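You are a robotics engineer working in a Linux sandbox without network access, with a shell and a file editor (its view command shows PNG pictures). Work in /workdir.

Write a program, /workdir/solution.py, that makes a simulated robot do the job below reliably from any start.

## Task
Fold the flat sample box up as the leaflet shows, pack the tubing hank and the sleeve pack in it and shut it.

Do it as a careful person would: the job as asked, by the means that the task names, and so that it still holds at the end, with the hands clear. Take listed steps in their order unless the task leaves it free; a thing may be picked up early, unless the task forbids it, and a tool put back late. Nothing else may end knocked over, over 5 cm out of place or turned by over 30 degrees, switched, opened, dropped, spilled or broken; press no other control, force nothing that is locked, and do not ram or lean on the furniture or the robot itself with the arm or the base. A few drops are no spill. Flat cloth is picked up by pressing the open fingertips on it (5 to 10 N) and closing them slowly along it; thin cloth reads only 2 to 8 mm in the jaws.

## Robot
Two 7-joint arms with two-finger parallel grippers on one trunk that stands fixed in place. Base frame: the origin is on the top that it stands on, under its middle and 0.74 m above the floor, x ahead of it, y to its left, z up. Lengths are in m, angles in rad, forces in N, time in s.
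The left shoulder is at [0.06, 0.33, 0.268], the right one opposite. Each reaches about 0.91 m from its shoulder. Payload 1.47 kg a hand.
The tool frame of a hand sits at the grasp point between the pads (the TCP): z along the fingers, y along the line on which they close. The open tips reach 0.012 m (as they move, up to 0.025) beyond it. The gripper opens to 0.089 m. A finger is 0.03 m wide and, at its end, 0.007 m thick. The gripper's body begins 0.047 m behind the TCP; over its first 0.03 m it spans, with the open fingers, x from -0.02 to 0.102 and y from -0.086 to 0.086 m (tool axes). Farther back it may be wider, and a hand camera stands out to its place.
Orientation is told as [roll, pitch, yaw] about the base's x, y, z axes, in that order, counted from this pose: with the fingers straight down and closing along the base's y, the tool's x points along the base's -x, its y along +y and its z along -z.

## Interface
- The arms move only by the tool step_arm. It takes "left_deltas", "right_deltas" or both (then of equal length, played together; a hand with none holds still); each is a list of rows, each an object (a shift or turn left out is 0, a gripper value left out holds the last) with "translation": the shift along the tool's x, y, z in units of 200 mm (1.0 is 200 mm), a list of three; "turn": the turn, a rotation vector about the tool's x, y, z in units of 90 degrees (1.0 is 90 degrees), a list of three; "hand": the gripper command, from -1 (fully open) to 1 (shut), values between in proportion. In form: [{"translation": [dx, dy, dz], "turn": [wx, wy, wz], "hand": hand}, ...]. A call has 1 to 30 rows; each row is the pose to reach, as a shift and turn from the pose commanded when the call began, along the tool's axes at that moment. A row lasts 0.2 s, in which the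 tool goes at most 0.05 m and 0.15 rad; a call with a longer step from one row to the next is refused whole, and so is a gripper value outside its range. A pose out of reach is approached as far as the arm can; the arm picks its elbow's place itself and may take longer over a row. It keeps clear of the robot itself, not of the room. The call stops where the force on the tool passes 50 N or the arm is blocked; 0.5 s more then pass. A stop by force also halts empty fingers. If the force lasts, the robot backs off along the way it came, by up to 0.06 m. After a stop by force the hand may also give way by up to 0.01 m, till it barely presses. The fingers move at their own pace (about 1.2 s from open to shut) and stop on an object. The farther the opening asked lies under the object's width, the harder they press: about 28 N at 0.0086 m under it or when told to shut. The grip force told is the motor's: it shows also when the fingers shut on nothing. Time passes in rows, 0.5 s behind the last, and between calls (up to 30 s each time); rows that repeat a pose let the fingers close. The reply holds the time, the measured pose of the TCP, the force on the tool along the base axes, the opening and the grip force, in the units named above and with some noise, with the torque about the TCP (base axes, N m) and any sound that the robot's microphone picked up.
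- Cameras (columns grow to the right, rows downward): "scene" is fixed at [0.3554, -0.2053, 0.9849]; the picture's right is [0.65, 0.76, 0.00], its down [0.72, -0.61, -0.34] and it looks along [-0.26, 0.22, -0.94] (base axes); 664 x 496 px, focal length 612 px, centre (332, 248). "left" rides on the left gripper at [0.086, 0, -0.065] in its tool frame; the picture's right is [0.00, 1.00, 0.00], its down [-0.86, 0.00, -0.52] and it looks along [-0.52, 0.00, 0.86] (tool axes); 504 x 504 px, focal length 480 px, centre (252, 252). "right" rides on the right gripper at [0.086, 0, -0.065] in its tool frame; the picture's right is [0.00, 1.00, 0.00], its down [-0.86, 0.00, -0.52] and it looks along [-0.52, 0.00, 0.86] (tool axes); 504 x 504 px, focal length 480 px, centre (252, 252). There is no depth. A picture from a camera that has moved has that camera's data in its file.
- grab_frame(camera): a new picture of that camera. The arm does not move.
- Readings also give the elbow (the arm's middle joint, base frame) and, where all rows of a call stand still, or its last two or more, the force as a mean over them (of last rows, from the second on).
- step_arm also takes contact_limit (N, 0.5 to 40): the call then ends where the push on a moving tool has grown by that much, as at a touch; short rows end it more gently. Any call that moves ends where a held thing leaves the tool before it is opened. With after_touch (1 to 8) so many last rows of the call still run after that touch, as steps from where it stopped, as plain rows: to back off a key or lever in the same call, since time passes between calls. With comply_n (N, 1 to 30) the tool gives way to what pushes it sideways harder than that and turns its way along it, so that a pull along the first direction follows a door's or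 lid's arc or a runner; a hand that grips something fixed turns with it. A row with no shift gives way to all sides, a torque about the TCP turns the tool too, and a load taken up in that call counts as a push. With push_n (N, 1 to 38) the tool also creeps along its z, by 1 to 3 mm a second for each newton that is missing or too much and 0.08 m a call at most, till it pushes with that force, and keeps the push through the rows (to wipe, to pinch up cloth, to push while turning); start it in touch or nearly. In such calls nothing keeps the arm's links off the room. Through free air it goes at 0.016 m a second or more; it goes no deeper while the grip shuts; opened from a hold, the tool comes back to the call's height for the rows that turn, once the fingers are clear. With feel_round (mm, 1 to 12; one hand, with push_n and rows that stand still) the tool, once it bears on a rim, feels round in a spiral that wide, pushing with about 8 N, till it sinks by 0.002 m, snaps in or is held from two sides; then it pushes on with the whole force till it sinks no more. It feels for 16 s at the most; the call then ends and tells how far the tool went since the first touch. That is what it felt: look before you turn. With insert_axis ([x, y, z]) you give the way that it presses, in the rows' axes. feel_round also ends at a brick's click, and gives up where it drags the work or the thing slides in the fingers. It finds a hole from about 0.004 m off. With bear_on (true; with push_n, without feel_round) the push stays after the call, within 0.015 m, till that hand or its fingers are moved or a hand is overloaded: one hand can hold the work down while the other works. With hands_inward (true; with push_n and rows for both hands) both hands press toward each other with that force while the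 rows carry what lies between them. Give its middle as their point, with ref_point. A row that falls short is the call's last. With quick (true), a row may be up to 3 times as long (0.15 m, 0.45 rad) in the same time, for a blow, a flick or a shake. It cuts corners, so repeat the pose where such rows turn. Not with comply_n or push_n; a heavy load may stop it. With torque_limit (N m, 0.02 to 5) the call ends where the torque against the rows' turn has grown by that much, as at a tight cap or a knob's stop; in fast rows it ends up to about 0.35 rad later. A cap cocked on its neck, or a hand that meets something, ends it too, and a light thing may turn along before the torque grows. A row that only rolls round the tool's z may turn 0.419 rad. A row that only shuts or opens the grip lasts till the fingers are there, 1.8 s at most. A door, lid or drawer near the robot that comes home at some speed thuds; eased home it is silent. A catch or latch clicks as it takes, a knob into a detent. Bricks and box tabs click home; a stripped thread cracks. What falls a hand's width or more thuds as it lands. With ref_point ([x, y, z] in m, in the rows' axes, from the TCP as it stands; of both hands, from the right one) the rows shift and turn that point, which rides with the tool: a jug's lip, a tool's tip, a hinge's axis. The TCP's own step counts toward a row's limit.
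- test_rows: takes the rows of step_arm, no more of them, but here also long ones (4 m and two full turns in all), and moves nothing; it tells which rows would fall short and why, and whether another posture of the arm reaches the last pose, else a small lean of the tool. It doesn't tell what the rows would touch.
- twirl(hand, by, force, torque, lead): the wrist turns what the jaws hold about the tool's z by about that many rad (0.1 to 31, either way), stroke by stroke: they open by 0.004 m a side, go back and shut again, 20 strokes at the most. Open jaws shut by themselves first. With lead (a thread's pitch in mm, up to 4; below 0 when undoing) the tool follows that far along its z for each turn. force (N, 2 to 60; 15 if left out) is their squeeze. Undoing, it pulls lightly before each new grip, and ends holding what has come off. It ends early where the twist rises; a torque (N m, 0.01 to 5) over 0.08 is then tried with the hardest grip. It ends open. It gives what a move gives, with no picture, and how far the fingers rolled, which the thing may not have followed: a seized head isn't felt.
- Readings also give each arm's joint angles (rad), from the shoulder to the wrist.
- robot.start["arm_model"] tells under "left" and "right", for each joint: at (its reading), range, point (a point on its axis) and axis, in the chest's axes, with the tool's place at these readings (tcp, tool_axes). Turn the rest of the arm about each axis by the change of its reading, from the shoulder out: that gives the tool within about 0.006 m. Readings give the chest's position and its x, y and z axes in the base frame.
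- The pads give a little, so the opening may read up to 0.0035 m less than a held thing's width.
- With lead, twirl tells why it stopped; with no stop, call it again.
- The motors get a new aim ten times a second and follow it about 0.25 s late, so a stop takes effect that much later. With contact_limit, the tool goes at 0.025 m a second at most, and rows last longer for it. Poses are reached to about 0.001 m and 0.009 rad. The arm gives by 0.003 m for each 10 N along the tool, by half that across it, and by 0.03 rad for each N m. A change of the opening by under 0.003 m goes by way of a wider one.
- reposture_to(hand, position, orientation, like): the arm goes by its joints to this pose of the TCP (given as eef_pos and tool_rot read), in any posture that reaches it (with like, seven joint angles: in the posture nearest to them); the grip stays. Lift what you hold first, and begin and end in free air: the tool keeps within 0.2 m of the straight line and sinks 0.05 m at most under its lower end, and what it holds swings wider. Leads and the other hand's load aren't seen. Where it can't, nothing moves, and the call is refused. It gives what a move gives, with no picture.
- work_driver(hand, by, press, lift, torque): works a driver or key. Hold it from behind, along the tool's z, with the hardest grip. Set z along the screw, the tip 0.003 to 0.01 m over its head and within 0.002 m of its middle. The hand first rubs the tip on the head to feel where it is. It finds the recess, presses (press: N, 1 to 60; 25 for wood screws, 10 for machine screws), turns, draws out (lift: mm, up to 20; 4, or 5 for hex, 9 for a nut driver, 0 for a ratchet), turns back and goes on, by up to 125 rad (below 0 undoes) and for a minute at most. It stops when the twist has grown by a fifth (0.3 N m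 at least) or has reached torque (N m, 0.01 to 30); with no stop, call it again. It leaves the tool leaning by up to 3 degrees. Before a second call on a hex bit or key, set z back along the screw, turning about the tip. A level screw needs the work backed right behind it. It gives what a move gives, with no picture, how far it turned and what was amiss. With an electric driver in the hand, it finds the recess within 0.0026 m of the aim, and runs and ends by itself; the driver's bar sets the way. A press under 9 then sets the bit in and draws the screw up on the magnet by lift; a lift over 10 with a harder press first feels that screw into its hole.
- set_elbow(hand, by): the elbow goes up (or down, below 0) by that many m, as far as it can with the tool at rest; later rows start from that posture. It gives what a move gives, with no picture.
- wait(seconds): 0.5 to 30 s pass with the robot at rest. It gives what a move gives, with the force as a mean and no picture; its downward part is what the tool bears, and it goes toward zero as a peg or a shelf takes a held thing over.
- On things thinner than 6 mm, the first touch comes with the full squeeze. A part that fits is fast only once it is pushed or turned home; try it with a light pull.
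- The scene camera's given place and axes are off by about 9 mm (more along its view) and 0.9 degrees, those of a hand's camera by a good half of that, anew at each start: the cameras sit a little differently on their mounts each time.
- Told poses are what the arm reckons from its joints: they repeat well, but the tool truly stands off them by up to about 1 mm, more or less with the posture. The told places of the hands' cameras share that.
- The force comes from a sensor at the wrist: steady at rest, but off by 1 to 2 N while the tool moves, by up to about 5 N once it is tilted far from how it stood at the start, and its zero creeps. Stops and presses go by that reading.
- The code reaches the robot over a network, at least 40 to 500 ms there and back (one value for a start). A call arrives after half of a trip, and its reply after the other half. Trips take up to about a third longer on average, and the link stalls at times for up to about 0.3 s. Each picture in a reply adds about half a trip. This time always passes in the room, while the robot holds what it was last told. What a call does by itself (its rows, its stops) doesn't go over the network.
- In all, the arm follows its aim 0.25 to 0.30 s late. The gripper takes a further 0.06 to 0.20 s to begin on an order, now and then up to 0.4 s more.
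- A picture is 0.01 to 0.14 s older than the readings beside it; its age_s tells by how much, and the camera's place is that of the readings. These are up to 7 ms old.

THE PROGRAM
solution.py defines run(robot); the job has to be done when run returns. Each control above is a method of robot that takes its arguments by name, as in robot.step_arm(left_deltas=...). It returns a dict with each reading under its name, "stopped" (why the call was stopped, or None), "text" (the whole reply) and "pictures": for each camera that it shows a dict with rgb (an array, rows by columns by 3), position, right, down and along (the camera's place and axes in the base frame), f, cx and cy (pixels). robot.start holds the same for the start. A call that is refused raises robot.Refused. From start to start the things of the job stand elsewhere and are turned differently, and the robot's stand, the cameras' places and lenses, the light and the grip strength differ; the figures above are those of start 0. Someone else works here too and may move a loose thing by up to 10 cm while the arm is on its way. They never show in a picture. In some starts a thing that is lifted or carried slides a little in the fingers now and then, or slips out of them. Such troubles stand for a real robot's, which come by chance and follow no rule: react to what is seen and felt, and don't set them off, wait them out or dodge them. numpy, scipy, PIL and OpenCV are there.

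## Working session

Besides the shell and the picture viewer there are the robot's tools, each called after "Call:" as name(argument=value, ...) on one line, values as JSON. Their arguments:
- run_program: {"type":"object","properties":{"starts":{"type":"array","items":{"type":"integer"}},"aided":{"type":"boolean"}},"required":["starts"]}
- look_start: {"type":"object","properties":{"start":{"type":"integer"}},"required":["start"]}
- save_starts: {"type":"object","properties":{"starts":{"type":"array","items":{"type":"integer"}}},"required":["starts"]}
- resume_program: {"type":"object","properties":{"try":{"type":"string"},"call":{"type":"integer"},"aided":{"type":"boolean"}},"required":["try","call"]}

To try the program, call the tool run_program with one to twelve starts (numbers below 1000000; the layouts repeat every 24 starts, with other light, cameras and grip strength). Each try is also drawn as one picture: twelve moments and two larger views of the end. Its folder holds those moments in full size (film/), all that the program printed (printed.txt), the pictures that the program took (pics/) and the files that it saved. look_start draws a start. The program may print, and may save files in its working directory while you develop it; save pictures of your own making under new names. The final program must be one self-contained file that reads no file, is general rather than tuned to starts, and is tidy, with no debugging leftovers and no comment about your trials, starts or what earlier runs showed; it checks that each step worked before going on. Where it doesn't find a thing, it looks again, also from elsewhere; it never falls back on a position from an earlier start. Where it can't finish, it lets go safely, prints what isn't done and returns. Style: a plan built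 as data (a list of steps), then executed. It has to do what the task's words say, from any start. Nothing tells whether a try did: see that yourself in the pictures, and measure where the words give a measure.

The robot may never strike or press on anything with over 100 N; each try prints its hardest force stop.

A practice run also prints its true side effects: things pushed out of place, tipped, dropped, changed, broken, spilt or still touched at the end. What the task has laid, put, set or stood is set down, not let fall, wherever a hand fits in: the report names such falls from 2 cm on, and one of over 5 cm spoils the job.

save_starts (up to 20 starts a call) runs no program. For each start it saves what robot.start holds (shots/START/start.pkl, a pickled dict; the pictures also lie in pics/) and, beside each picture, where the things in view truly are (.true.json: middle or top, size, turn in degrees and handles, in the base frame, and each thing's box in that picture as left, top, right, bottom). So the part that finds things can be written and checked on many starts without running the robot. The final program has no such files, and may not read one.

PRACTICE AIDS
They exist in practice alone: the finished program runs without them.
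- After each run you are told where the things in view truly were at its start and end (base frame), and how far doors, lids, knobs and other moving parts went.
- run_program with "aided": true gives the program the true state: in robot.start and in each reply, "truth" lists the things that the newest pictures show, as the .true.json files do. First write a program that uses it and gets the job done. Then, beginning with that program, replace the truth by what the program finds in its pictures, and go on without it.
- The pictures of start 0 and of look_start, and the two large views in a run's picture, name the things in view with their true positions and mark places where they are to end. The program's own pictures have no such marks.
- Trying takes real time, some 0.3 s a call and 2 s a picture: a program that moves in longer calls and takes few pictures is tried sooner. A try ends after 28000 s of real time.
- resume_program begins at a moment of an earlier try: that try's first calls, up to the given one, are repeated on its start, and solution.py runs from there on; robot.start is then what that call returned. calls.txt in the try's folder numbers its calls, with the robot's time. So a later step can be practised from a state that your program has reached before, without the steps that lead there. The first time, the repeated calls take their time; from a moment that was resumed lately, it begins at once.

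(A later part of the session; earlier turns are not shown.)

Call:
run_program(starts=[10,5,7,17,3,1,13,22], aided=true)

```text
start 10: the program ran to its end; ended at 1314 s after 615 calls; force stops 0; side effects: none; picture: runs/078_start10/film.png
truly, at the start (base frame, m): flat sample box middle [0.175, -0.083, 0.002], turned 82.0 degrees; tubing hank middle [0.257, -0.316, 0.009], turned 44.0 degrees; flat sample box inside top [0.174, -0.083, 0.003], turned 82.0 degrees; sleeve pack middle [0.023, 0.104, 0.013], turned -99.0 degrees; flat sample box inner wall middle [0.303, -0.101, 0.002], turned to 0.0 degrees (shut 90.0, open 0.0); flat sample box wall top middle [0.281, -0.098, 0.002], turned to -0.0 degrees (shut 90.0, open 0.0); flat sample box right front ear middle [0.274, 0.005, 0.002], turned to -0.0 degrees (shut 90.0, open 0.0); flat sample box front wall middle [0.258, -0.095, 0.002], turned to -0.0 degrees (shut 90.0, open 0.0); flat sample box left front ear middle [0.245, -0.195, 0.002], turned to -0.0 degrees (shut 90.0, open 0.0); flat sample box right side middle [0.19, 0.017, 0.002], turned to 0.0 degrees (shut 90.0, open 0.0); flat sample box left side middle [0.161, -0.183, 0.002], turned to 0.0 degrees (shut 90.0, open 0.0); flat sample box right back ear middle [0.108, 0.029, 0.002], turned to 0.0 degrees (shut 90.0, open 0.0); flat sample box back wall middle [0.092, -0.071, 0.002], turned to -0.0 degrees (shut 90.0, open 0.0); flat sample box left back ear middle [0.079, -0.171, 0.002], turned to 0.0 degrees (shut 90.0, open 0.0)
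truly, at the end (base frame, m): flat sample box middle [0.206, -0.059, 0.002], turned 1.0 degrees; flat sample box inside top [0.206, -0.057, 0.003], turned 1.0 degrees; flat sample box wall top middle [0.206, -0.12, 0.041], turned to 84.4 degrees (shut 90.0, open 0.0); flat sample box right front ear middle [0.264, -0.119, 0.021], turned to 89.5 degrees (shut 90.0, open 0.0); flat sample box lid middle [0.206, -0.052, 0.039], turned to 94.5 degrees (shut 90.0, open 0.0); flat sample box right lid wing middle [0.282, -0.053, 0.025], turned to 90.6 degrees (shut 90.0, open 0.0); flat sample box lid flap middle [0.206, -0.112, 0.023], turned to 84.9 degrees (shut 90.0, open 0.0); flat sample box inner wall middle [0.206, -0.116, 0.022], turned to 94.5 degrees (shut 90.0, open 0.0); flat sample box front wall middle [0.206, -0.123, 0.021], turned to 89.2 degrees (shut 90.0, open 0.0); flat sample box right side middle [0.287, -0.058, 0.021], turned to 89.3 degrees (shut 90.0, open 0.0); flat sample box right back ear middle [0.264, 0.003, 0.021], turned to 89.2 degrees (shut 90.0, open 0.0); flat sample box back wall middle [0.205, 0.006, 0.021], turned to 86.8 degrees (shut 90.0, open 0.0); flat sample box left lid wing middle [0.129, -0.055, 0.025], turned to 93.3 degrees (shut 90.0, open 0.0); flat sample box left side middle [0.124, -0.06, 0.021], turned to 89.3 degrees (shut 90.0, open 0.0); yellow probe sleeve middle [0.252, 0.399, 0.007], turned -90.0 degrees; blue probe sleeve middle [0.3, 0.426, 0.007], turned -90.0 degrees
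truly, parts that move: flat sample box inner wall turns from 90 (shut) to 0 (open) degrees: 0 at the start, -0.5 to 107.3 on the way, 94.5 at the end; flat sample box wall top turns from 90 (shut) to 0 (open) degrees: -0 at the start, -0.8 to 98.8 on the way, 84.4 at the end; flat sample box right front ear turns from 90 (shut) to 0 (open) degrees: -0 at the start, -70.1 to 143.9 on the way, 89.5 at the end; flat sample box front wall turns from 90 (shut) to 0 (open) degrees: -0 at the start, -0 to 91.4 on the way, 89.2 at the end; flat sample box left front ear turns from 90 (shut) to 0 (open) degrees: -0 at the start, -64.3 to 147 on the way, 89.5 at the end; flat sample box right side turns from 90 (shut) to 0 (open) degrees: 0 at the start, -0.1 to 158.1 on the way, 89.3 at the end; flat sample box left side turns from 90 (shut) to 0 (open) degrees: 0 at the start, 0 to 156.4 on the way, 89.3 at the end; flat sample box right back ear turns from 90 (shut) to 0 (open) degrees: 0 at the start, -70 to 116.4 on the way, 89.2 at the end
put_aside: the fingers did not get the sleeve pack
fold: the finger slid off the edge
fold: the finger slid off the edge
roll_in: the inner wall did not go down
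roll_in: the tabs did not click home
The box is folded, packed and shut.

start 5: the program ran to its end; ended at 1075 s after 480 calls; force stops 0; side effects: none; picture: runs/078_start5/film.png
truly, at the start (base frame, m): flat sample box middle [0.159, -0.019, 0.002], turned 99.0 degrees; tubing hank middle [0.196, -0.301, 0.009], turned -92.0 degrees; flat sample box inside top [0.158, -0.019, 0.003], turned 99.0 degrees; sleeve pack middle [0.106, 0.161, 0.013], turned 65.0 degrees; flat sample box inner wall middle [0.287, 0.001, 0.002], turned to 0.0 degrees (shut 90.0, open 0.0); flat sample box wall top middle [0.265, -0.002, 0.002], turned to -0.0 degrees (shut 90.0, open 0.0); flat sample box right front ear middle [0.227, 0.094, 0.002], turned to -0.0 degrees (shut 90.0, open 0.0); flat sample box front wall middle [0.242, -0.006, 0.002], turned to -0.0 degrees (shut 90.0, open 0.0); flat sample box left front ear middle [0.259, -0.106, 0.002], turned to -0.0 degrees (shut 90.0, open 0.0)
truly, at the end (base frame, m): flat sample box middle [0.206, -0.061, 0.002], turned 0.0 degrees; flat sample box inside top [0.206, -0.059, 0.003], turned 0.0 degrees; flat sample box wall top middle [0.206, -0.122, 0.041], turned to 83.5 degrees (shut 90.0, open 0.0); flat sample box right front ear middle [0.263, -0.121, 0.021], turned to 89.5 degrees (shut 90.0, open 0.0); flat sample box lid middle [0.206, -0.054, 0.039], turned to 94.7 degrees (shut 90.0, open 0.0); flat sample box right lid wing middle [0.282, -0.055, 0.025], turned to 93.1 degrees (shut 90.0, open 0.0); flat sample box inner wall middle [0.206, -0.118, 0.022], turned to 95.4 degrees (shut 90.0, open 0.0); flat sample box lid flap middle [0.206, -0.114, 0.022], turned to 84.7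 degrees (shut 90.0, open 0.0); flat sample box front wall middle [0.206, -0.125, 0.021], turned to 89.2 degrees (shut 90.0, open 0.0); flat sample box right side middle [0.287, -0.06, 0.021], turned to 90.0 degrees (shut 90.0, open 0.0); flat sample box right back ear middle [0.264, 0.001, 0.021], turned to 89.3 degrees (shut 90.0, open 0.0); flat sample box back wall middle [0.205, 0.004, 0.021], turned to 86.9 degrees (shut 90.0, open 0.0); flat sample box left lid wing middle [0.13, -0.056, 0.025], turned to 93.8 degrees (shut 90.0, open 0.0); flat sample box left side middle [0.124, -0.061, 0.021], turned to 89.3 degrees (shut 90.0, open 0.0); yellow probe sleeve middle [0.252, 0.449, 0.007], turned -90.0 degrees
truly, parts that move: flat sample box inner wall turns from 90 (shut) to 0 (open) degrees: 0 at the start, 0 to 108.5 on the way, 95.4 at the end; flat sample box wall top turns from 90 (shut) to 0 (open) degrees: -0 at the start, -0.2 to 98.2 on the way, 83.5 at the end; flat sample box right front ear turns from 90 (shut) to 0 (open) degrees: -0 at the start, -68.6 to 143.5 on the way, 89.5 at the end; flat sample box front wall turns from 90 (shut) to 0 (open) degrees: -0 at the start, -0 to 91.4 on the way, 89.2 at the end; flat sample box left front ear turns from 90 (shut) to 0 (open) degrees: -0 at the start, -70.7 to 144.7 on the way, 89.5 at the end; flat sample box right side turns from 90 (shut) to 0 (open) degrees: 0 at the start, 0 to 157.7 on the way, 90 at the end; flat sample box right back ear turns from 90 (shut) to 0 (open) degrees: 0 at the start, -68.6 to 117.4 on the way, 89.3 at the end; flat sample box left side turns from 90 (shut) to 0 (open) degrees: 0 at the start, 0 to 158.3 on the way, 89.3 at the end
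fold: the finger slid off the edge
The box is folded, packed and shut.

start 7: the program ran to its end; ended at 906 s after 458 calls; force stops 0; side effects: none; picture: runs/078_start7/film.png
truly, at the start (base frame, m): flat sample box middle [0.161, -0.041, 0.002], turned 82.0 degrees; tubing hank middle [0.185, -0.273, 0.009], turned -148.0 degrees; flat sample box inside top [0.159, -0.041, 0.003], turned 82.0 degrees; sleeve pack middle [0.218, 0.22, 0.013], turned 33.0 degrees; flat sample box right front ear middle [0.26, 0.046, 0.002], turned to -0.0 degrees (shut 90.0, open 0.0); flat sample box inner wall middle [0.289, -0.06, 0.002], turned to 0.0 degrees (shut 90.0, open 0.0); flat sample box left front ear middle [0.23, -0.153, 0.002], turned to -0.0 degrees (shut 90.0, open 0.0); flat sample box wall top middle [0.267, -0.057, 0.002], turned to -0.0 degrees (shut 90.0, open 0.0); flat sample box front wall middle [0.244, -0.053, 0.002], turned to -0.0 degrees (shut 90.0, open 0.0); flat sample box right side middle [0.176, 0.059, 0.002], turned to 0.0 degrees (shut 90.0, open 0.0); flat sample box left side middle [0.146, -0.141, 0.002], turned to 0.0 degrees (shut 90.0, open 0.0)
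truly, at the end (base frame, m): flat sample box middle [0.206, -0.06, 0.002], turned 1.0 degrees; flat sample box inside top [0.206, -0.058, 0.003], turned 1.0 degrees; flat sample box wall top middle [0.207, -0.121, 0.041], turned to 83.6 degrees (shut 90.0, open 0.0); flat sample box lid middle [0.206, -0.053, 0.039], turned to 94.9 degrees (shut 90.0, open 0.0); flat sample box right lid wing middle [0.283, -0.054, 0.024], turned to 91.8 degrees (shut 90.0, open 0.0); flat sample box inner wall middle [0.207, -0.117, 0.022], turned to 95.3 degrees (shut 90.0, open 0.0); flat sample box front wall middle [0.207, -0.124, 0.021], turned to 89.2 degrees (shut 90.0, open 0.0); flat sample box lid flap middle [0.207, -0.112, 0.022], turned to 84.4 degrees (shut 90.0, open 0.0); flat sample box right side middle [0.288, -0.058, 0.021], turned to 90.4 degrees (shut 90.0, open 0.0); flat sample box right back ear middle [0.264, 0.002, 0.021], turned to 89.3 degrees (shut 90.0, open 0.0); flat sample box back wall middle [0.205, 0.005, 0.021], turned to 86.9 degrees (shut 90.0, open 0.0); flat sample box left lid wing middle [0.13, -0.056, 0.024], turned to 91.9 degrees (shut 90.0, open 0.0); flat sample box left side middle [0.125, -0.061, 0.021], turned to 89.4 degrees (shut 90.0, open 0.0); yellow probe sleeve middle [0.252, 0.449, 0.007], turned -90.0 degrees
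truly, parts that move: flat sample box right front ear turns from 90 (shut) to 0 (open) degrees: -0 at the start, -71.7 to 140.1 on the way, 89.5 at the end; flat sample box inner wall turns from 90 (shut) to 0 (open) degrees: 0 at the start, -0.4 to 108.6 on the way, 95.3 at the end; flat sample box left front ear turns from 90 (shut) to 0 (open) degrees: -0 at the start, -65.4 to 143.5 on the way, 89.5 at the end; flat sample box wall top turns from 90 (shut) to 0 (open) degrees: -0 at the start, -0.7 to 98.2 on the way, 83.6 at the end; flat sample box front wall turns from 90 (shut) to 0 (open) degrees: -0 at the start, -0 to 91.2 on the way, 89.2 at the end; flat sample box right side turns from 90 (shut) to 0 (open) degrees: 0 at the start, -0.1 to 158.6 on the way, 90.4 at the end; flat sample box left side turns from 90 (shut) to 0 (open) degrees: 0 at the start, 0 to 156.7 on the way, 89.4 at the end; flat sample box right back ear turns from 90 (shut) to 0 (open) degrees: 0 at the start, -71.7 to 117.5 on the way, 89.3 at the end
The box is folded, packed and shut.

start 17: the program ran to its end; ended at 729 s after 366 calls; force stops 0; side effects: none; picture: runs/078_start17/film.png
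truly, at the start (base frame, m): flat sample box middle [0.126, 0.09, 0.002], turned -87.0 degrees; tubing hank middle [0.228, 0.33, 0.009], turned -44.0 degrees; flat sample box inside top [0.128, 0.09, 0.003], turned -87.0 degrees; sleeve pack middle [0.039, -0.151, 0.013], turned 166.0 degrees; leaflet middle [0.514, 0.07, 0.133], turned -84.0 degrees; flat sample box lid flap middle [0.362, 0.101, 0.002], turned to 0.0 degrees (shut 90.0, open 0.0); flat sample box right lid wing middle [0.295, 0.007, 0.002], turned to 0.0 degrees (shut 90.0, open 0.0); flat sample box lid middle [0.288, 0.098, 0.002], turned to -0.0 degrees (shut 90.0, open 0.0); flat sample box left lid wing middle [0.286, 0.189, 0.002], turned to 0.0 degrees (shut 90.0, open 0.0); flat sample box back wall middle [0.21, 0.094, 0.002], turned to -0.0 degrees (shut 90.0, open 0.0); flat sample box right back ear middle [0.214, -0.007, 0.002], turned to 0.0 degrees (shut 90.0, open 0.0); flat sample box left back ear middle [0.204, 0.195, 0.002], turned to 0.0 degrees (shut 90.0, open 0.0); flat sample box right side middle [0.131, -0.011, 0.002], turned to 0.0 degrees (shut 90.0, open 0.0); flat sample box left side middle [0.121, 0.191, 0.002], turned to 0.0 degrees (shut 90.0, open 0.0)
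truly, at the end (base frame, m): flat sample box middle [0.243, -0.008, 0.002], turned 39.0 degrees; tubing hank middle [0.228, 0.33, 0.009], turned -44.0 degrees; flat sample box inside top [0.242, -0.007, 0.003], turned 39.0 degrees; sleeve pack middle [0.254, -0.305, 0.013], turned 90.0 degrees; flat sample box inner wall middle [0.287, -0.063, 0.051], turned to 32.0 degrees (shut 90.0, open 0.0); flat sample box wall top middle [0.297, -0.076, 0.036], turned to 57.6 degrees (shut 90.0, open 0.0); flat sample box left front ear middle [0.235, -0.092, 0.023], turned to 89.6 degrees (shut 90.0, open 0.0); flat sample box right back ear middle [0.253, 0.078, 0.022], turned to 89.1 degrees (shut 90.0, open 0.0); flat sample box front wall middle [0.291, -0.067, 0.017], turned to 52.4 degrees (shut 90.0, open 0.0); flat sample box right side middle [0.308, 0.044, 0.021], turned to 85.7 degrees (shut 90.0, open 0.0); flat sample box left side middle [0.178, -0.059, 0.021], turned to 86.0 degrees (shut 90.0, open 0.0); flat sample box right front ear middle [0.327, -0.019, 0.023], turned to 89.2 degrees (shut 90.0, open 0.0); flat sample box right lid wing middle [0.212, 0.178, 0.002], turned to 0.2 degrees (shut 90.0, open 0.0); flat sample box back wall middle [0.191, 0.058, 0.002], turned to 0.0 degrees (shut 90.0, open 0.0); leaflet middle [0.514, 0.07, 0.133], turned -84.0 degrees; flat sample box lid middle [0.142, 0.119, 0.002], turned to -0.1 degrees (shut 90.0, open 0.0)
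truly, parts that move: flat sample box lid flap turns from 90 (shut) to 0 (open) degrees: 0 at the start, 0 to 0.1 on the way, 0.1 at the end; flat sample box right lid wing turns from 90 (shut) to 0 (open) degrees: 0 at the start, 0 to 0.3 on the way, 0.2 at the end; flat sample box lid turns from 90 (shut) to 0 (open) degrees: -0 at the start, -0.1 to 0.1 on the way, -0.1 at the end; flat sample box left lid wing turns from 90 (shut) to 0 (open) degrees: 0 at the start, -0.1 to 0.6 on the way, 0.5 at the end; flat sample box back wall turns from 90 (shut) to 0 (open) degrees: -0 at the start, -0.1 to 0.3 on the way, 0 at the end; flat sample box right back ear turns from 90 (shut) to 0 (open) degrees: 0 at the start, -67.3 to 118.3 on the way, 89.1 at the end; flat sample box left back ear turns from 90 (shut) to 0 (open) degrees: 0 at the start, -69.8 to 116.2 on the way, 89.4 at the end; flat sample box right side turns from 90 (shut) to 0 (open) degrees: 0 at the start, -0.1 to 157.3 on the way, 85.7 at the end
roll_in: the inner wall did not go down
roll_in: the tabs did not click home
roll_in: the tabs did not click home
roll_in: the tabs did not click home
Stopped, as four attempts did not do it. Not done: roll the inner wall in; fold the left wing; fold the flap; fold the right wing; lift the lid off the table; raise the back wall; pack the tubing hank; pack the sleeve pack; shut the lid.

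start 3: the program ran to its end; ended at 564 s after 267 calls; force stops 0; side effects: none; picture: runs/078_start3/film.png
truly, at the start (base frame, m): flat sample box middle [0.197, -0.048, 0.002], turned 94.0 degrees; tubing hank middle [0.203, -0.279, 0.009], turned -18.0 degrees; flat sample box inside top [0.195, -0.048, 0.003], turned 94.0 degrees; sleeve pack middle [0.032, 0.187, 0.013], turned 43.0 degrees; flat sample box right front ear middle [0.276, 0.058, 0.002], turned to -0.0 degrees (shut 90.0, open 0.0); flat sample box inner wall middle [0.326, -0.04, 0.002], turned to 0.0 degrees (shut 90.0, open 0.0); flat sample box wall top middle [0.304, -0.041, 0.002], turned to -0.0 degrees (shut 90.0, open 0.0); flat sample box front wall middle [0.281, -0.043, 0.002], turned to -0.0 degrees (shut 90.0, open 0.0); flat sample box right side middle [0.191, 0.053, 0.002], turned to 0.0 degrees (shut 90.0, open 0.0); flat sample box left front ear middle [0.288, -0.144, 0.002], turned to -0.0 degrees (shut 90.0, open 0.0); flat sample box right back ear middle [0.108, 0.047, 0.002], turned to 0.0 degrees (shut 90.0, open 0.0); flat sample box left side middle [0.203, -0.149, 0.002], turned to 0.0 degrees (shut 90.0, open 0.0); flat sample box back wall middle [0.113, -0.053, 0.002], turned to -0.0 degrees (shut 90.0, open 0.0); flat sample box left back ear middle [0.121, -0.154, 0.002], turned to 0.0 degrees (shut 90.0, open 0.0)
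truly, at the end (base frame, m): flat sample box middle [0.241, -0.006, 0.002], turned 38.0 degrees; tubing hank middle [0.203, -0.279, 0.009], turned -18.0 degrees; flat sample box inside top [0.24, -0.005, 0.003], turned 38.0 degrees; sleeve pack middle [0.254, 0.306, 0.013], turned 90.0 degrees; flat sample box right back ear middle [0.251, 0.079, 0.022], turned to 89.1 degrees (shut 90.0, open 0.0); flat sample box left front ear middle [0.232, -0.09, 0.022], turned to 89.4 degrees (shut 90.0, open 0.0); flat sample box right side middle [0.306, 0.044, 0.021], turned to 87.0 degrees (shut 90.0, open 0.0); flat sample box wall top middle [0.306, -0.091, 0.002], turned to -0.4 degrees (shut 90.0, open 0.0); flat sample box inner wall middle [0.32, -0.108, 0.002], turned to -0.5 degrees (shut 90.0, open 0.0); flat sample box right front ear middle [0.324, -0.019, 0.022], turned to 89.1 degrees (shut 90.0, open 0.0); flat sample box front wall middle [0.292, -0.072, 0.002], turned to 0.5 degrees (shut 90.0, open 0.0); flat sample box left side middle [0.176, -0.057, 0.021], turned to 86.8 degrees (shut 90.0, open 0.0); flat sample box right lid wing middle [0.212, 0.18, 0.002], turned to 0.0 degrees (shut 90.0, open 0.0); flat sample box back wall middle [0.19, 0.06, 0.002], turned to 0.1 degrees (shut 90.0, open 0.0); flat sample box left back ear middle [0.156, 0.005, 0.022], turned to 89.6 degrees (shut 90.0, open 0.0); flat sample box lid middle [0.142, 0.122, 0.002], turned to -0.1 degrees (shut 90.0, open 0.0)
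truly, parts that move: flat sample box right front ear turns from 90 (shut) to 0 (open) degrees: -0 at the start, -70.4 to 144.9 on the way, 89.1 at the end; flat sample box inner wall turns from 90 (shut) to 0 (open) degrees: 0 at the start, -0.6 to 0 on the way, -0.5 at the end; flat sample box wall top turns from 90 (shut) to 0 (open) degrees: -0 at the start, -0.5 to -0 on the way, -0.4 at the end; flat sample box front wall turns from 90 (shut) to 0 (open) degrees: -0 at the start, -0 to 0.5 on the way, 0.5 at the end; flat sample box right side turns from 90 (shut) to 0 (open) degrees: 0 at the start, -0.1 to 158.2 on the way, 87 at the end; flat sample box left front ear turns from 90 (shut) to 0 (open) degrees: -0 at the start, -69 to 146.1 on the way, 89.4 at the end; flat sample box right back ear turns from 90 (shut) to 0 (open) degrees: 0 at the start, -70.4 to 116 on the way, 89.1 at the end; flat sample box left side turns from 90 (shut) to 0 (open) degrees: 0 at the start, 0 to 157.7 on the way, 86.8 at the end
fold: the finger slid off the edge
fold: the finger slid off the edge
fold: the finger slid off the edge
fold: the finger slid off the edge
Stopped, as four attempts did not do it. Not done: raise the front wall; roll the inner wall in; fold the left wing; fold the flap; fold the right wing; lift the lid off the table; raise the back wall; pack the tubing hank; pack the sleeve pack; shut the lid.

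start 1: the program ran to its end; ended at 650 s after 279 calls; force stops 0; side effects: none; picture: runs/078_start1/film.png
truly, at the start (base frame, m): flat sample box middle [0.186, -0.116, 0.002], turned 96.0 degrees; tubing hank middle [0.215, -0.3, 0.009], turned -102.0 degrees; flat sample box inside top [0.184, -0.116, 0.003], turned 96.0 degrees; sleeve pack middle [0.295, 0.16, 0.013], turned -26.0 degrees; flat sample box inner wall middle [0.315, -0.102, 0.002], turned to 0.0 degrees (shut 90.0, open 0.0); flat sample box right front ear middle [0.26, -0.007, 0.002], turned to -0.0 degrees (shut 90.0, open 0.0); flat sample box wall top middle [0.292, -0.105, 0.002], turned to -0.0 degrees (shut 90.0, open 0.0); flat sample box front wall middle [0.27, -0.107, 0.002], turned to -0.0 degrees (shut 90.0, open 0.0); flat sample box right side middle [0.176, -0.015, 0.002], turned to 0.0 degrees (shut 90.0, open 0.0); flat sample box left front ear middle [0.281, -0.207, 0.002], turned to -0.0 degrees (shut 90.0, open 0.0); flat sample box left side middle [0.197, -0.216, 0.002], turned to 0.0 degrees (shut 90.0, open 0.0)
truly, at the end (base frame, m): flat sample box middle [0.241, -0.006, 0.002], turned 38.0 degrees; tubing hank middle [0.215, -0.3, 0.009], turned -102.0 degrees; flat sample box inside top [0.24, -0.005, 0.003], turned 38.0 degrees; sleeve pack middle [0.254, 0.304, 0.013], turned 90.0 degrees; flat sample box left front ear middle [0.233, -0.09, 0.022], turned to 89.4 degrees (shut 90.0, open 0.0); flat sample box right back ear middle [0.251, 0.079, 0.022], turned to 89.0 degrees (shut 90.0, open 0.0); flat sample box right side middle [0.306, 0.044, 0.021], turned to 87.4 degrees (shut 90.0, open 0.0); flat sample box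 wall top middle [0.307, -0.09, 0.002], turned to -0.5 degrees (shut 90.0, open 0.0); flat sample box inner wall middle [0.321, -0.108, 0.002], turned to -0.3 degrees (shut 90.0, open 0.0); flat sample box right front ear middle [0.325, -0.019, 0.022], turned to 88.7 degrees (shut 90.0, open 0.0); flat sample box front wall middle [0.293, -0.072, 0.002], turned to 0.8 degrees (shut 90.0, open 0.0); flat sample box left side middle [0.176, -0.057, 0.021], turned to 87.4 degrees (shut 90.0, open 0.0); flat sample box right lid wing middle [0.212, 0.18, 0.002], turned to 0.0 degrees (shut 90.0, open 0.0); flat sample box back wall middle [0.19, 0.06, 0.002], turned to 0.1 degrees (shut 90.0, open 0.0); flat sample box lid middle [0.141, 0.122, 0.002], turned to -0.2 degrees (shut 90.0, open 0.0); flat sample box left back ear middle [0.156, 0.005, 0.022], turned to 89.2 degrees (shut 90.0, open 0.0)
truly, parts that move: flat sample box inner wall turns from 90 (shut) to 0 (open) degrees: 0 at the start, -0.4 to 0 on the way, -0.3 at the end; flat sample box right front ear turns from 90 (shut) to 0 (open) degrees: -0 at the start, -68.7 to 141.6 on the way, 88.7 at the end; flat sample box wall top turns from 90 (shut) to 0 (open) degrees: -0 at the start, -0.5 to -0 on the way, -0.5 at the end; flat sample box front wall turns from 90 (shut) to 0 (open) degrees: -0 at the start, -0 to 0.8 on the way, 0.8 at the end; flat sample box right side turns from 90 (shut) to 0 (open) degrees: 0 at the start, -0.1 to 157.6 on the way, 87.4 at the end; flat sample box left front ear turns from 90 (shut) to 0 (open) degrees: -0 at the start, -68.4 to 144.4 on the way, 89.4 at the end; flat sample box left side turns from 90 (shut) to 0 (open) degrees: 0 at the start, 0 to 157.5 on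 the way, 87.4 at the end; flat sample box left back ear turns from 90 (shut) to 0 (open) degrees: 0 at the start, -68.3 to 115 on the way, 89.2 at the end
fold: the finger slid off the edge
fold: the finger slid off the edge
fold: the finger slid off the edge
fold: the finger slid off the edge
Stopped, as four attempts did not do it. Not done: raise the front wall; roll the inner wall in; fold the left wing; fold the flap; fold the right wing; lift the lid off the table; raise the back wall; pack the tubing hank; pack the sleeve pack; shut the lid.

start 13: the program ran to its end; ended at 1069 s after 471 calls; force stops 0; side effects: none; picture: runs/078_start13/film.png
truly, at the start (base frame, m): flat sample box middle [0.25, -0.114, 0.002], turned 101.0 degrees; tubing hank middle [0.22, -0.376, 0.009], turned -145.0 degrees; flat sample box inside top [0.248, -0.114, 0.003], turned 101.0 degrees; sleeve pack middle [0.188, 0.091, 0.013], turned -36.0 degrees; flat sample box inner wall middle [0.377, -0.09, 0.002], turned to 0.0 degrees (shut 90.0, open 0.0); flat sample box wall top middle [0.355, -0.094, 0.002], turned to -0.0 degrees (shut 90.0, open 0.0); flat sample box right front ear middle [0.315, 0.001, 0.002], turned to -0.0 degrees (shut 90.0, open 0.0); flat sample box front wall middle [0.332, -0.099, 0.002], turned to -0.0 degrees (shut 90.0, open 0.0); flat sample box left front ear middle [0.352, -0.198, 0.002], turned to -0.0 degrees (shut 90.0, open 0.0); flat sample box right side middle [0.232, -0.015, 0.002], turned to 0.0 degrees (shut 90.0, open 0.0); flat sample box left side middle [0.269, -0.213, 0.002], turned to 0.0 degrees (shut 90.0, open 0.0); flat sample box right back ear middle [0.15, -0.03, 0.002], turned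 to 0.0 degrees (shut 90.0, open 0.0); flat sample box back wall middle [0.168, -0.129, 0.002], turned to -0.0 degrees (shut 90.0, open 0.0)
truly, at the end (base frame, m): flat sample box middle [0.205, -0.059, 0.002], turned 1.0 degrees; flat sample box inside top [0.205, -0.058, 0.003], turned 1.0 degrees; flat sample box wall top middle [0.206, -0.12, 0.041], turned to 83.3 degrees (shut 90.0, open 0.0); flat sample box lid middle [0.205, -0.052, 0.038], turned to 95.4 degrees (shut 90.0, open 0.0); flat sample box right lid wing middle [0.281, -0.053, 0.024], turned to 93.0 degrees (shut 90.0, open 0.0); flat sample box inner wall middle [0.206, -0.117, 0.022], turned to 95.6 degrees (shut 90.0, open 0.0); flat sample box front wall middle [0.206, -0.124, 0.021], turned to 89.3 degrees (shut 90.0, open 0.0); flat sample box right side middle [0.286, -0.058, 0.021], turned to 91.6 degrees (shut 90.0, open 0.0); flat sample box lid flap middle [0.205, -0.112, 0.02], turned to 84.0 degrees (shut 90.0, open 0.0); flat sample box back wall middle [0.204, 0.006, 0.021], turned to 86.9 degrees (shut 90.0, open 0.0); flat sample box left lid wing middle [0.129, -0.055, 0.024], turned to 93.7 degrees (shut 90.0, open 0.0); flat sample box left side middle [0.123, -0.06, 0.021], turned to 89.5 degrees (shut 90.0, open 0.0); yellow probe sleeve middle [0.302, 0.399, 0.007], turned -90.0 degrees; green probe sleeve middle [0.206, 0.406, 0.007], turned -90.0 degrees; red probe sleeve middle [0.254, 0.434, 0.007], turned -90.0 degrees
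truly, parts that move: flat sample box inner wall turns from 90 (shut) to 0 (open) degrees: 0 at the start, -0.4 to 108.4 on the way, 95.6 at the end; flat sample box wall top turns from 90 (shut) to 0 (open) degrees: -0 at the start, -0.7 to 98.1 on the way, 83.3 at the end; flat sample box right front ear turns from 90 (shut) to 0 (open) degrees: -0 at the start, -71.4 to 145.6 on the way, 89.5 at the end; flat sample box front wall turns from 90 (shut) to 0 (open) degrees: -0 at the start, -0 to 91.6 on the way, 89.3 at the end; flat sample box left front ear turns from 90 (shut) to 0 (open) degrees: -0 at the start, -69.8 to 146.2 on the way, 89.5 at the end; flat sample box right side turns from 90 (shut) to 0 (open) degrees: 0 at the start, -0.1 to 158.5 on the way, 91.6 at the end; flat sample box left side turns from 90 (shut) to 0 (open) degrees: 0 at the start, 0 to 158 on the way, 89.5 at the end; flat sample box right back ear turns from 90 (shut) to 0 (open) degrees: 0 at the start, -71.3 to 115.5 on the way, 89.4 at the end
put_aside: the fingers did not get the sleeve pack
The box is folded, packed and shut.

start 22: the program ran to its end; ended at 1143 s after 525 calls; force stops 1, the hardest at 50 N; side effects: none; picture: runs/078_start22/film.png
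truly, at the start (base frame, m): flat sample box middle [0.197, -0.075, 0.002], turned 112.0 degrees; tubing hank middle [0.193, -0.325, 0.009], turned 28.0 degrees; flat sample box inside top [0.196, -0.076, 0.003], turned 112.0 degrees; sleeve pack middle [0.093, 0.141, 0.013], turned -77.0 degrees; flat sample box inner wall middle [0.317, -0.027, 0.002], turned to 0.0 degrees (shut 90.0, open 0.0); flat sample box left front ear middle [0.314, -0.137, 0.002], turned to -0.0 degrees (shut 90.0, open 0.0); flat sample box wall top middle [0.296, -0.035, 0.002], turned to -0.0 degrees (shut 90.0, open 0.0); flat sample box front wall middle [0.275, -0.044, 0.002], turned to -0.0 degrees (shut 90.0, open 0.0); flat sample box right front ear middle [0.238, 0.05, 0.002], turned to -0.0 degrees (shut 90.0, open 0.0); flat sample box left side middle [0.235, -0.169, 0.002], turned to 0.0 degrees (shut 90.0, open 0.0); flat sample box right side middle [0.159, 0.019, 0.002], turned to 0.0 degrees (shut 90.0, open 0.0); flat sample box left back ear middle [0.158, -0.2, 0.002], turned to 0.0 degrees (shut 90.0, open 0.0); flat sample box back wall middle [0.12, -0.106, 0.002], turned to -0.0 degrees (shut 90.0, open 0.0); flat sample box right back ear middle [0.082, -0.013, 0.002], turned to 0.0 degrees (shut 90.0, open 0.0)
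truly, at the end (base frame, m): flat sample box middle [0.206, -0.058, 0.002], turned 0.0 degrees; flat sample box inside top [0.206, -0.056, 0.003], turned 0.0 degrees; flat sample box wall top middle [0.207, -0.119, 0.041], turned to 84.1 degrees (shut 90.0, open 0.0); flat sample box right front ear middle [0.264, -0.119, 0.021], turned to 89.5 degrees (shut 90.0, open 0.0); flat sample box lid middle [0.206, -0.051, 0.038], turned to 95.2 degrees (shut 90.0, open 0.0); flat sample box right lid wing middle [0.282, -0.053, 0.024], turned to 93.7 degrees (shut 90.0, open 0.0); flat sample box inner wall middle [0.206, -0.115, 0.022], turned to 94.8 degrees (shut 90.0, open 0.0); flat sample box front wall middle [0.207, -0.123, 0.021], turned to 89.2 degrees (shut 90.0, open 0.0); flat sample box lid flap middle [0.206, -0.111, 0.021], turned to 84.2 degrees (shut 90.0, open 0.0); flat sample box right side middle [0.288, -0.058, 0.021], turned to 89.6 degrees (shut 90.0, open 0.0); flat sample box right back ear middle [0.265, 0.003, 0.021], turned to 89.3 degrees (shut 90.0, open 0.0); flat sample box back wall middle [0.206, 0.007, 0.021], turned to 86.9 degrees (shut 90.0, open 0.0); flat sample box left lid wing middle [0.13, -0.053, 0.024], turned to 93.9 degrees (shut 90.0, open 0.0); flat sample box left side middle [0.125, -0.059, 0.021], turned to 89.5 degrees (shut 90.0, open 0.0); yellow probe sleeve middle [0.302, 0.399, 0.007], turned -90.0 degrees; green probe sleeve middle [0.206, 0.406, 0.007], turned -90.0 degrees
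truly, parts that move: flat sample box inner wall turns from 90 (shut) to 0 (open) degrees: 0 at the start, -0.4 to 107.5 on the way, 94.8 at the end; flat sample box left front ear turns from 90 (shut) to 0 (open) degrees: -0 at the start, -69.4 to 143.8 on the way, 89.5 at the end; flat sample box wall top turns from 90 (shut) to 0 (open) degrees: -0 at the start, -0.4 to 98.4 on the way, 84.1 at the end; flat sample box front wall turns from 90 (shut) to 0 (open) degrees: -0 at the start, -0 to 91.4 on the way, 89.2 at the end; flat sample box right front ear turns from 90 (shut) to 0 (open) degrees: -0 at the start, -62.9 to 144.6 on the way, 89.5 at the end; flat sample box left side turns from 90 (shut) to 0 (open) degrees: 0 at the start, 0 to 157.9 on the way, 89.5 at the end; flat sample box right side turns from 90 (shut) to 0 (open) degrees: 0 at the start, -0.1 to 156 on the way, 89.6 at the end; flat sample box left back ear turns from 90 (shut) to 0 (open) degrees: 0 at the start, -69.4 to 116.7 on the way, 89.2 at the end
move_box: a move fell short: stopped in row 4 (right hand): the force on the tool passed its limit at 50 N (the readings are from after the stop); the commanded pose is now the measured one
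fold: the finger slid off the edge
pack: the tubing hank does not lie in its place in the box
The box is folded, packed and shut.
```

```bash
cd /workdir; bash dev/sum.sh 078 | sed 's/|forisi.*|mobo\(#[0-9]*\) |fofrwa/ ... |fofrwa/' | cut -c1-1100; for s in 3 1 5 7; do echo == $s; awk '/^ACT fold front/{n++} /^ACT roll_in/{n=9} n==1' runs/078_start$s/log.txt | cut -c1-170 | grep -v '^#.*| l [^|]*$' | sed -n '4,15p' | sed 's/q\[[^]]*\]//'; done
```

```text
/078_start1 |su |puasslpa#22 |mobo#46 (-14,6,1) |mobo#63 (-3,2,0)  ... |fofrwa#189 #205 NOTE fold the finger slid off the edge |fofrwa#211 #227 NOTE fold the finger slid off the edge |fofrwa#233 #249 NOTE fold the finger slid off the edge |fofrwa#255 #272 NOTE fold the finger slid off the edge #278 NOTE STOPPED raise the front wall four attempts did not do it | refused 0 END ['625s'] nk; pack the sleeve pack; shut the lid.
078_start10 |su |puasslpa#22 #32 NOTE put_aside the fingers did not get the sleeve pack |puasslpa#38 |mobo#62 (-5,5,-1) |mobo#78 (-5,4,-1) |forisi#95 RBE-33RFE-33RS86 |folesi#122 LBE-30LFE-30LS85 |foea#149 RBE89RFE89(2,1,-0) |foea#169 LBE90LFE90 |mobo#189 (2,2,0) |fofrwa#204 #220 NOTE fold the finger slid off the edge |fofrwa#226 #244 NOTE fold the finger slid off the edge |fofrwa#250 FW52WT38 |roin#278 #297 NOTE roll_in the inner wall did not go down IW32WT58(0,-10,1) |roin#303 #314 NOTE roll_in the tabs did not click home |mobo#320 IW22LFE87WT42(5,21,0) |mobo#335 (3,25,0) |mobo#350 (3,25,1) |mobo#365 (1,3,0) |roin#380 FW89IW94LFE90LS88WT84 |mobo#407 RS89 |folewi#422 LW94 |fofl#449 FLAP60 |foriwi#474 RW91(-0,2,0) |lili#502 BW21 |rabawa#521 BW38(-0,3,0) |patuha#538 (-0,2,0) |paslpa#564 (-0,2,0) |shli#590 BW87FLAP85LID94(-2,1,1) | refused 0 END ['1290s'] ome
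The box is folded, packed and shut.
078_start13 |su |puasslpa#22 #32 NOTE put_aside the fingers did not get the sleeve pack |puasslpa#38 |mobo#62 (-12,-4,2) |mobo#79 (-2,0,0)  ... |fofrwa#204 FW52WT39 |roin#232 FW89IW95WT84 |mobo#259 |folewi#274 LW95 |fofl#302 FLAP60RS90 |foriwi#329 RW93 |lili#356 BW20LID3 |rabawa#377 BW36 |patuha#395 |paslpa#421 |shli#447 BW87FLAP84LID95(-3,-0,1) | refused 0 END ['1046s'] ack
The box is folded, packed and shut.
078_start17 |su |puasslpa#22 |mobo#46 (-7,4,-7) |mobo#62 (-7,-1,-5) |mobo#81 (-14,-3,-9) |mobo#101 (-9,4,-14) |mobo#120 (-4,-0,-9) |mobo#136 (-2,1,-3)  ... |fofrwa#261 FW52WT37 |roin#288 #307 NOTE roll_in the inner wall did not go down IW32WT58(1,-11,0) |roin#313 #325 NOTE roll_in the tabs did not click home |roin#331 #342 NOTE roll_in the tabs did not click home |roin#348 #359 NOTE roll_in the tabs did not click home #365 NOTE STOPPED roll the inner wall in four attempts did not do it | refused 0 END ['706s'] nk; pack the sleeve pack; shut the lid.
078_start22 |su |puasslpa#22 (-1,2,-0) |mobo#46 #59 passed its limit at 50 N (the readings are from after the stop); the commanded pose is now the measured one #59 NOTE move_box a move fell short: stopped in row 4 (right hand): the force on the tool passed its limit a (-73,49,21) |mobo#65 (-11,9,3) |mobo#82 (-3,2,1)  ... |fofrwa#210 #226 NOTE fold the finger slid off the edge |fofrwa#232 FW52WT38 |roin#258 FW89IW94RS88WT84 |mobo#285 |folewi#300 LW95 |fofl#327 FLAP58 |foriwi#356 RW94 |lili#385 BW19LID4 |rabawa#404 BW36 |patuha#422 #444 NOTE pack the tubing hank does not lie in its place in the box |patuha#448 |paslpa#475 |shli#501 BW87FLAP84LID95(-3,-1,0) | refused 0 END ['1120s'] box
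The box is folded, packed and shut.
/078_start3 |su |puasslpa#22 |mobo#46 (-5,5,0)  ... |fofrwa#174 #192 NOTE fold the finger slid off the edge |fofrwa#198 #214 NOTE fold the finger slid off the edge |fofrwa#220 #238 NOTE fold the finger slid off the edge |fofrwa#244 #260 NOTE fold the finger slid off the edge #266 NOTE STOPPED raise the front wall four attempts did not do it | refused 0 END ['540s'] nk; pack the sleeve pack; shut the lid.
/078_start5 |su |puasslpa#22 |mobo#46 (-2,10,2) |mobo#62 (-1,3,1)  ... |fofrwa#191 #207 NOTE fold the finger slid off the edge |fofrwa#213 FW52WT38 |roin#240 FW89IW95WT84 |mobo#270 |folewi#285 LW95 |fofl#312 FLAP58RS90 |foriwi#338 RW94 |lili#367 BW19LID3 |rabawa#386 BW36 |patuha#404 |paslpa#430 |shli#456 BW87FLAP85LID95(-2,-2,-0) | refused 0 END ['1052s'] dge
The box is folded, packed and shut.
/078_start7 |su |puasslpa#22 |mobo#46 (-4,8,-2) |mobo#62 (-0,3,-1)  ... |fofrwa#189 FW52WT37 |roin#217 FW89IW95LS88WT84 |mobo#244 |folewi#259 LW93 |fofl#290 FLAP59RS90 |foriwi#318 RW92 |lili#346 BW19LID5(1,2,-0) |rabawa#365 BW36 |patuha#382 |paslpa#408 |shli#434 BW87FLAP84LID95(-3,-0,1) | refused 0 END ['884s'] The box is folded, packed and shut.
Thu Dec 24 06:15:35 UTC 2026
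== 3
#185 371s | r [1.2 -168.  0.2] e[1.2 -1.9 1.2] F[-0.6 -2.4 4.1] g0.0
#186 373s | r [1.2 -168.  0.2] e[1.2 -1.9 4.2] F[-1.5 -2.1 9.4] g0.0
#187 375s | r [0.5 -163.2 0.3] e[0.5 -2. 1.3] F[0.2 -2.5 4.5] g0.0
#189 378s | r [0.5 -162.3 0.2] e[0.3 -4.4 1.2] F[-2.1 -8.8 5.3] g0.0
#190 380s | r [0.5 -162.3 0.3] e[1.1 -4.1 1. ] F[1.4 -8.3 1.6] g0.0
#191 387s | r [-0.5 -134.6 57.4] e[0.1 -0.6 -0.3] F[0.2 0. -0.1] g0.0
#192 388s | r [-0.2 -128.2 63.2] e[0.3 -0.6 -0.3] F[-0.1 0.3 -0.1] g0.0
NOTE fold the finger slid off the edge
#193 391s | l [5.5 25.3 139.6] e[-0.1 0.2 -0.4] F[0.4 0.2 0. ] g0.0 | r [0.2 -128.6 139.8] e[0.4 -0.4 -0.2] F[0.2 0.3 -0.1] g0.0
#194 393s | r [-48.3 -117.2 265.8] e[0. 0. 0.] F[0. -0.1 0.1] g0.0
#196 397s | l [107.1 83.4 265.5] e[-0.5 0.7 -1. ] F[-0.6 -0.2 -0.2] g88.7 | r [-48.3 -117.2 265.8] e[0. 0.1 0. ] F[-0. -0. -0.1] g88.5
#198 SEE LBE=90 LFE=90 LS=87 RBE=89 RFE=89 RS=87 box=[-0.8 -0.2] 0.1 t0
== 1
#200 446s | r [0.3 -166.2 -0.1] e[0.3 -0. 0.9] F[0.2 -1.4 2.3] g0.0
#201 449s | r [0.3 -166. -0.2] e[0.3 0.1 3.8] F[-4.1 -0.4 11.5] g0.0
#202 451s | r [0.1 -161.9 0. ] e[0.1 -0.8 1. ] F[-0.6 -4.1 3. ] g0.0
#203 453s | r [0.1 -161.6 0. ] e[0.6 -2.2 1.4] F[1. -7.5 1.8] g0.0
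#204 460s | r [-0.2 -135.3 57.3] e[0.2 -0. 0.3] F[-0. -0. -0.1] g0.0
#205 461s | r [-0.1 -129.2 63. ] e[0.4 -0.4 0.2] F[0. -0.1 -0.2] g0.0
NOTE fold the finger slid off the edge
#206 465s | l [4.1 25.4 139.8] e[-0.6 0.2 -0.2] F[0.1 -0.1 -0.1] g0.0 | r [-0.4 -128.9 139.8] e[-0.3 0.4 -0.2] F[0.3 0.1 -0.1] g0.0
#207 467s | r [-48. -116.3 265.9] e[0. 0. 0.] F[0.1 0.1 -0.1] g0.0
#209 471s | l [106.3 83.7 265.6] e[-0. -0.2 -0.7] F[-0.2 -0.1 0.2] g88.8 | r [-48. -116.2 265.5] e[-0. 0.1 -0.4] F[0. -0. -0.3] g88.3
#211 SEE LBE=89 LFE=89 LS=87 RBE=89 RFE=89 RS=87 box=[-0.5  0. ] 0.3 t0
   EST lbe=90 lfe=92 ls=88 rbe=90 rfe=90 rs=88 err [-0.3  0.4] 0.4 share 0.94
== 5
#202 410s | r [0.8 -166.9 -0.2] e[0.8 -0.7 0.8] F[0.3 -1.5 2. ] g0.0
#203 412s | r [0.8 -166.8 -0.3] e[0.8 -0.6 3.7] F[-2. -0.4 10.6] g0.0
#204 414s | r [0.3 -163.2 -0.1] e[0.3 -2. 0.9] F[0.5 -3.1 2.7] g0.0
#205 416s | r [0.3 -162.6 0. ] e[0.1 -3.5 1.2] F[-0.9 -7.5 3.4] g0.0
#206 422s | r [0.2 -135.2 56.4] e[0. -0.3 -0.7] F[0. 0. -0.1] g0.0
#207 424s | r [0.3 -128.6 61.9] e[0.1 -0.2 -1. ] F[-0.2 0.1 -0.4] g0.0
NOTE fold the finger slid off the edge
#208 427s | l [4.7 26.3 140. ] e[-0.5 0.5 0. ] F[-0.1 0.6 -0.2] g0.0 | r [0.9 -128.7 139. ] e[0.6 -0.1 -1. ] F[0.1 0.3 -0.1] g0.0
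#209 429s | r [-48.8 -117.1 266.2] e[0. 0. 0.] F[0.3 0.2 0.2] g0.0
#211 433s | l [107. 82.8 265.5] e[-0.1 -0. -0.4] F[0.5 2. -1.1] g88.8 | r [-48.9 -116.6 265.6] e[-0. 0.5 -0.6] F[0.2 0.1 -0.1] g88.8
#213 SEE LBE=89 LFE=89 LS=88 RBE=89 RFE=89 RS=87 box=[-0.4 -0.1] -0.1 t0
   EST lbe=89 lfe=93 ls=89 rbe=90 rfe=90 rs=89 err [-0.1  0.2] -0.1 share 0.99
== 7
#201 358s | r [0.2 -167.1 -0.1] e[0.2 -0.9 0.9] F[0.1 -1.5 2.5] g0.0
#202 360s | r [0.1 -167. -0.2] e[0.1 -0.9 3.8] F[-3.1 -2.5 10.7] g0.0
#203 362s | r [0.1 -162. -0.1] e[0.1 -0.9 0.9] F[0.1 -2.9 2.8] g0.0
#204 363s | r [0. -161.6 -0.1] e[0.1 -2.6 1.2] F[0.4 -5.4 2.5] g0.0
#205 364s | r [-0.1 -161.4 0. ] e[-0.1 -3.7 1.5] F[-0.1 -9.1 2.3] g0.0
#206 371s | r [-0. -136.3 57.5] e[-0. -2.7 0.7] F[-0.6 -6.2 3.9] g0.0
#207 372s | r [0.1 -129.9 63.4] e[0.1 -2.7 0.8] F[-1.3 -5.7 3.9] g0.0
#208 375s | r [0.1 -170.9 4.6] e[0.1 -0.8 -0.4] F[-0.2 -0.4 0.2] g0.0
#209 382s | r [0. -61.9 61.4] e[0. -1.2 1.3] F[-2.5 -4.3 4.5] g0.0
#210 388s | r [0.8 -52.4 44.6] e[0.8 -0. 2.4] F[-1.9 0. 5.4] g0.0
#211 390s | r [-0.2 -163.9 70.5] e[-0.2 -0.8 0.5] F[0. 0.1 0.2] g0.0
#212 393s | l [6. 25.5 139.5] e[0.7 0.8 -0.5] F[-0. -0.1 0.1] g0.0 | r [-0.2 -164.1 140. ] e[-0. -0.2 0. ] F[-0. -0.4 0.2] g0.0
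```

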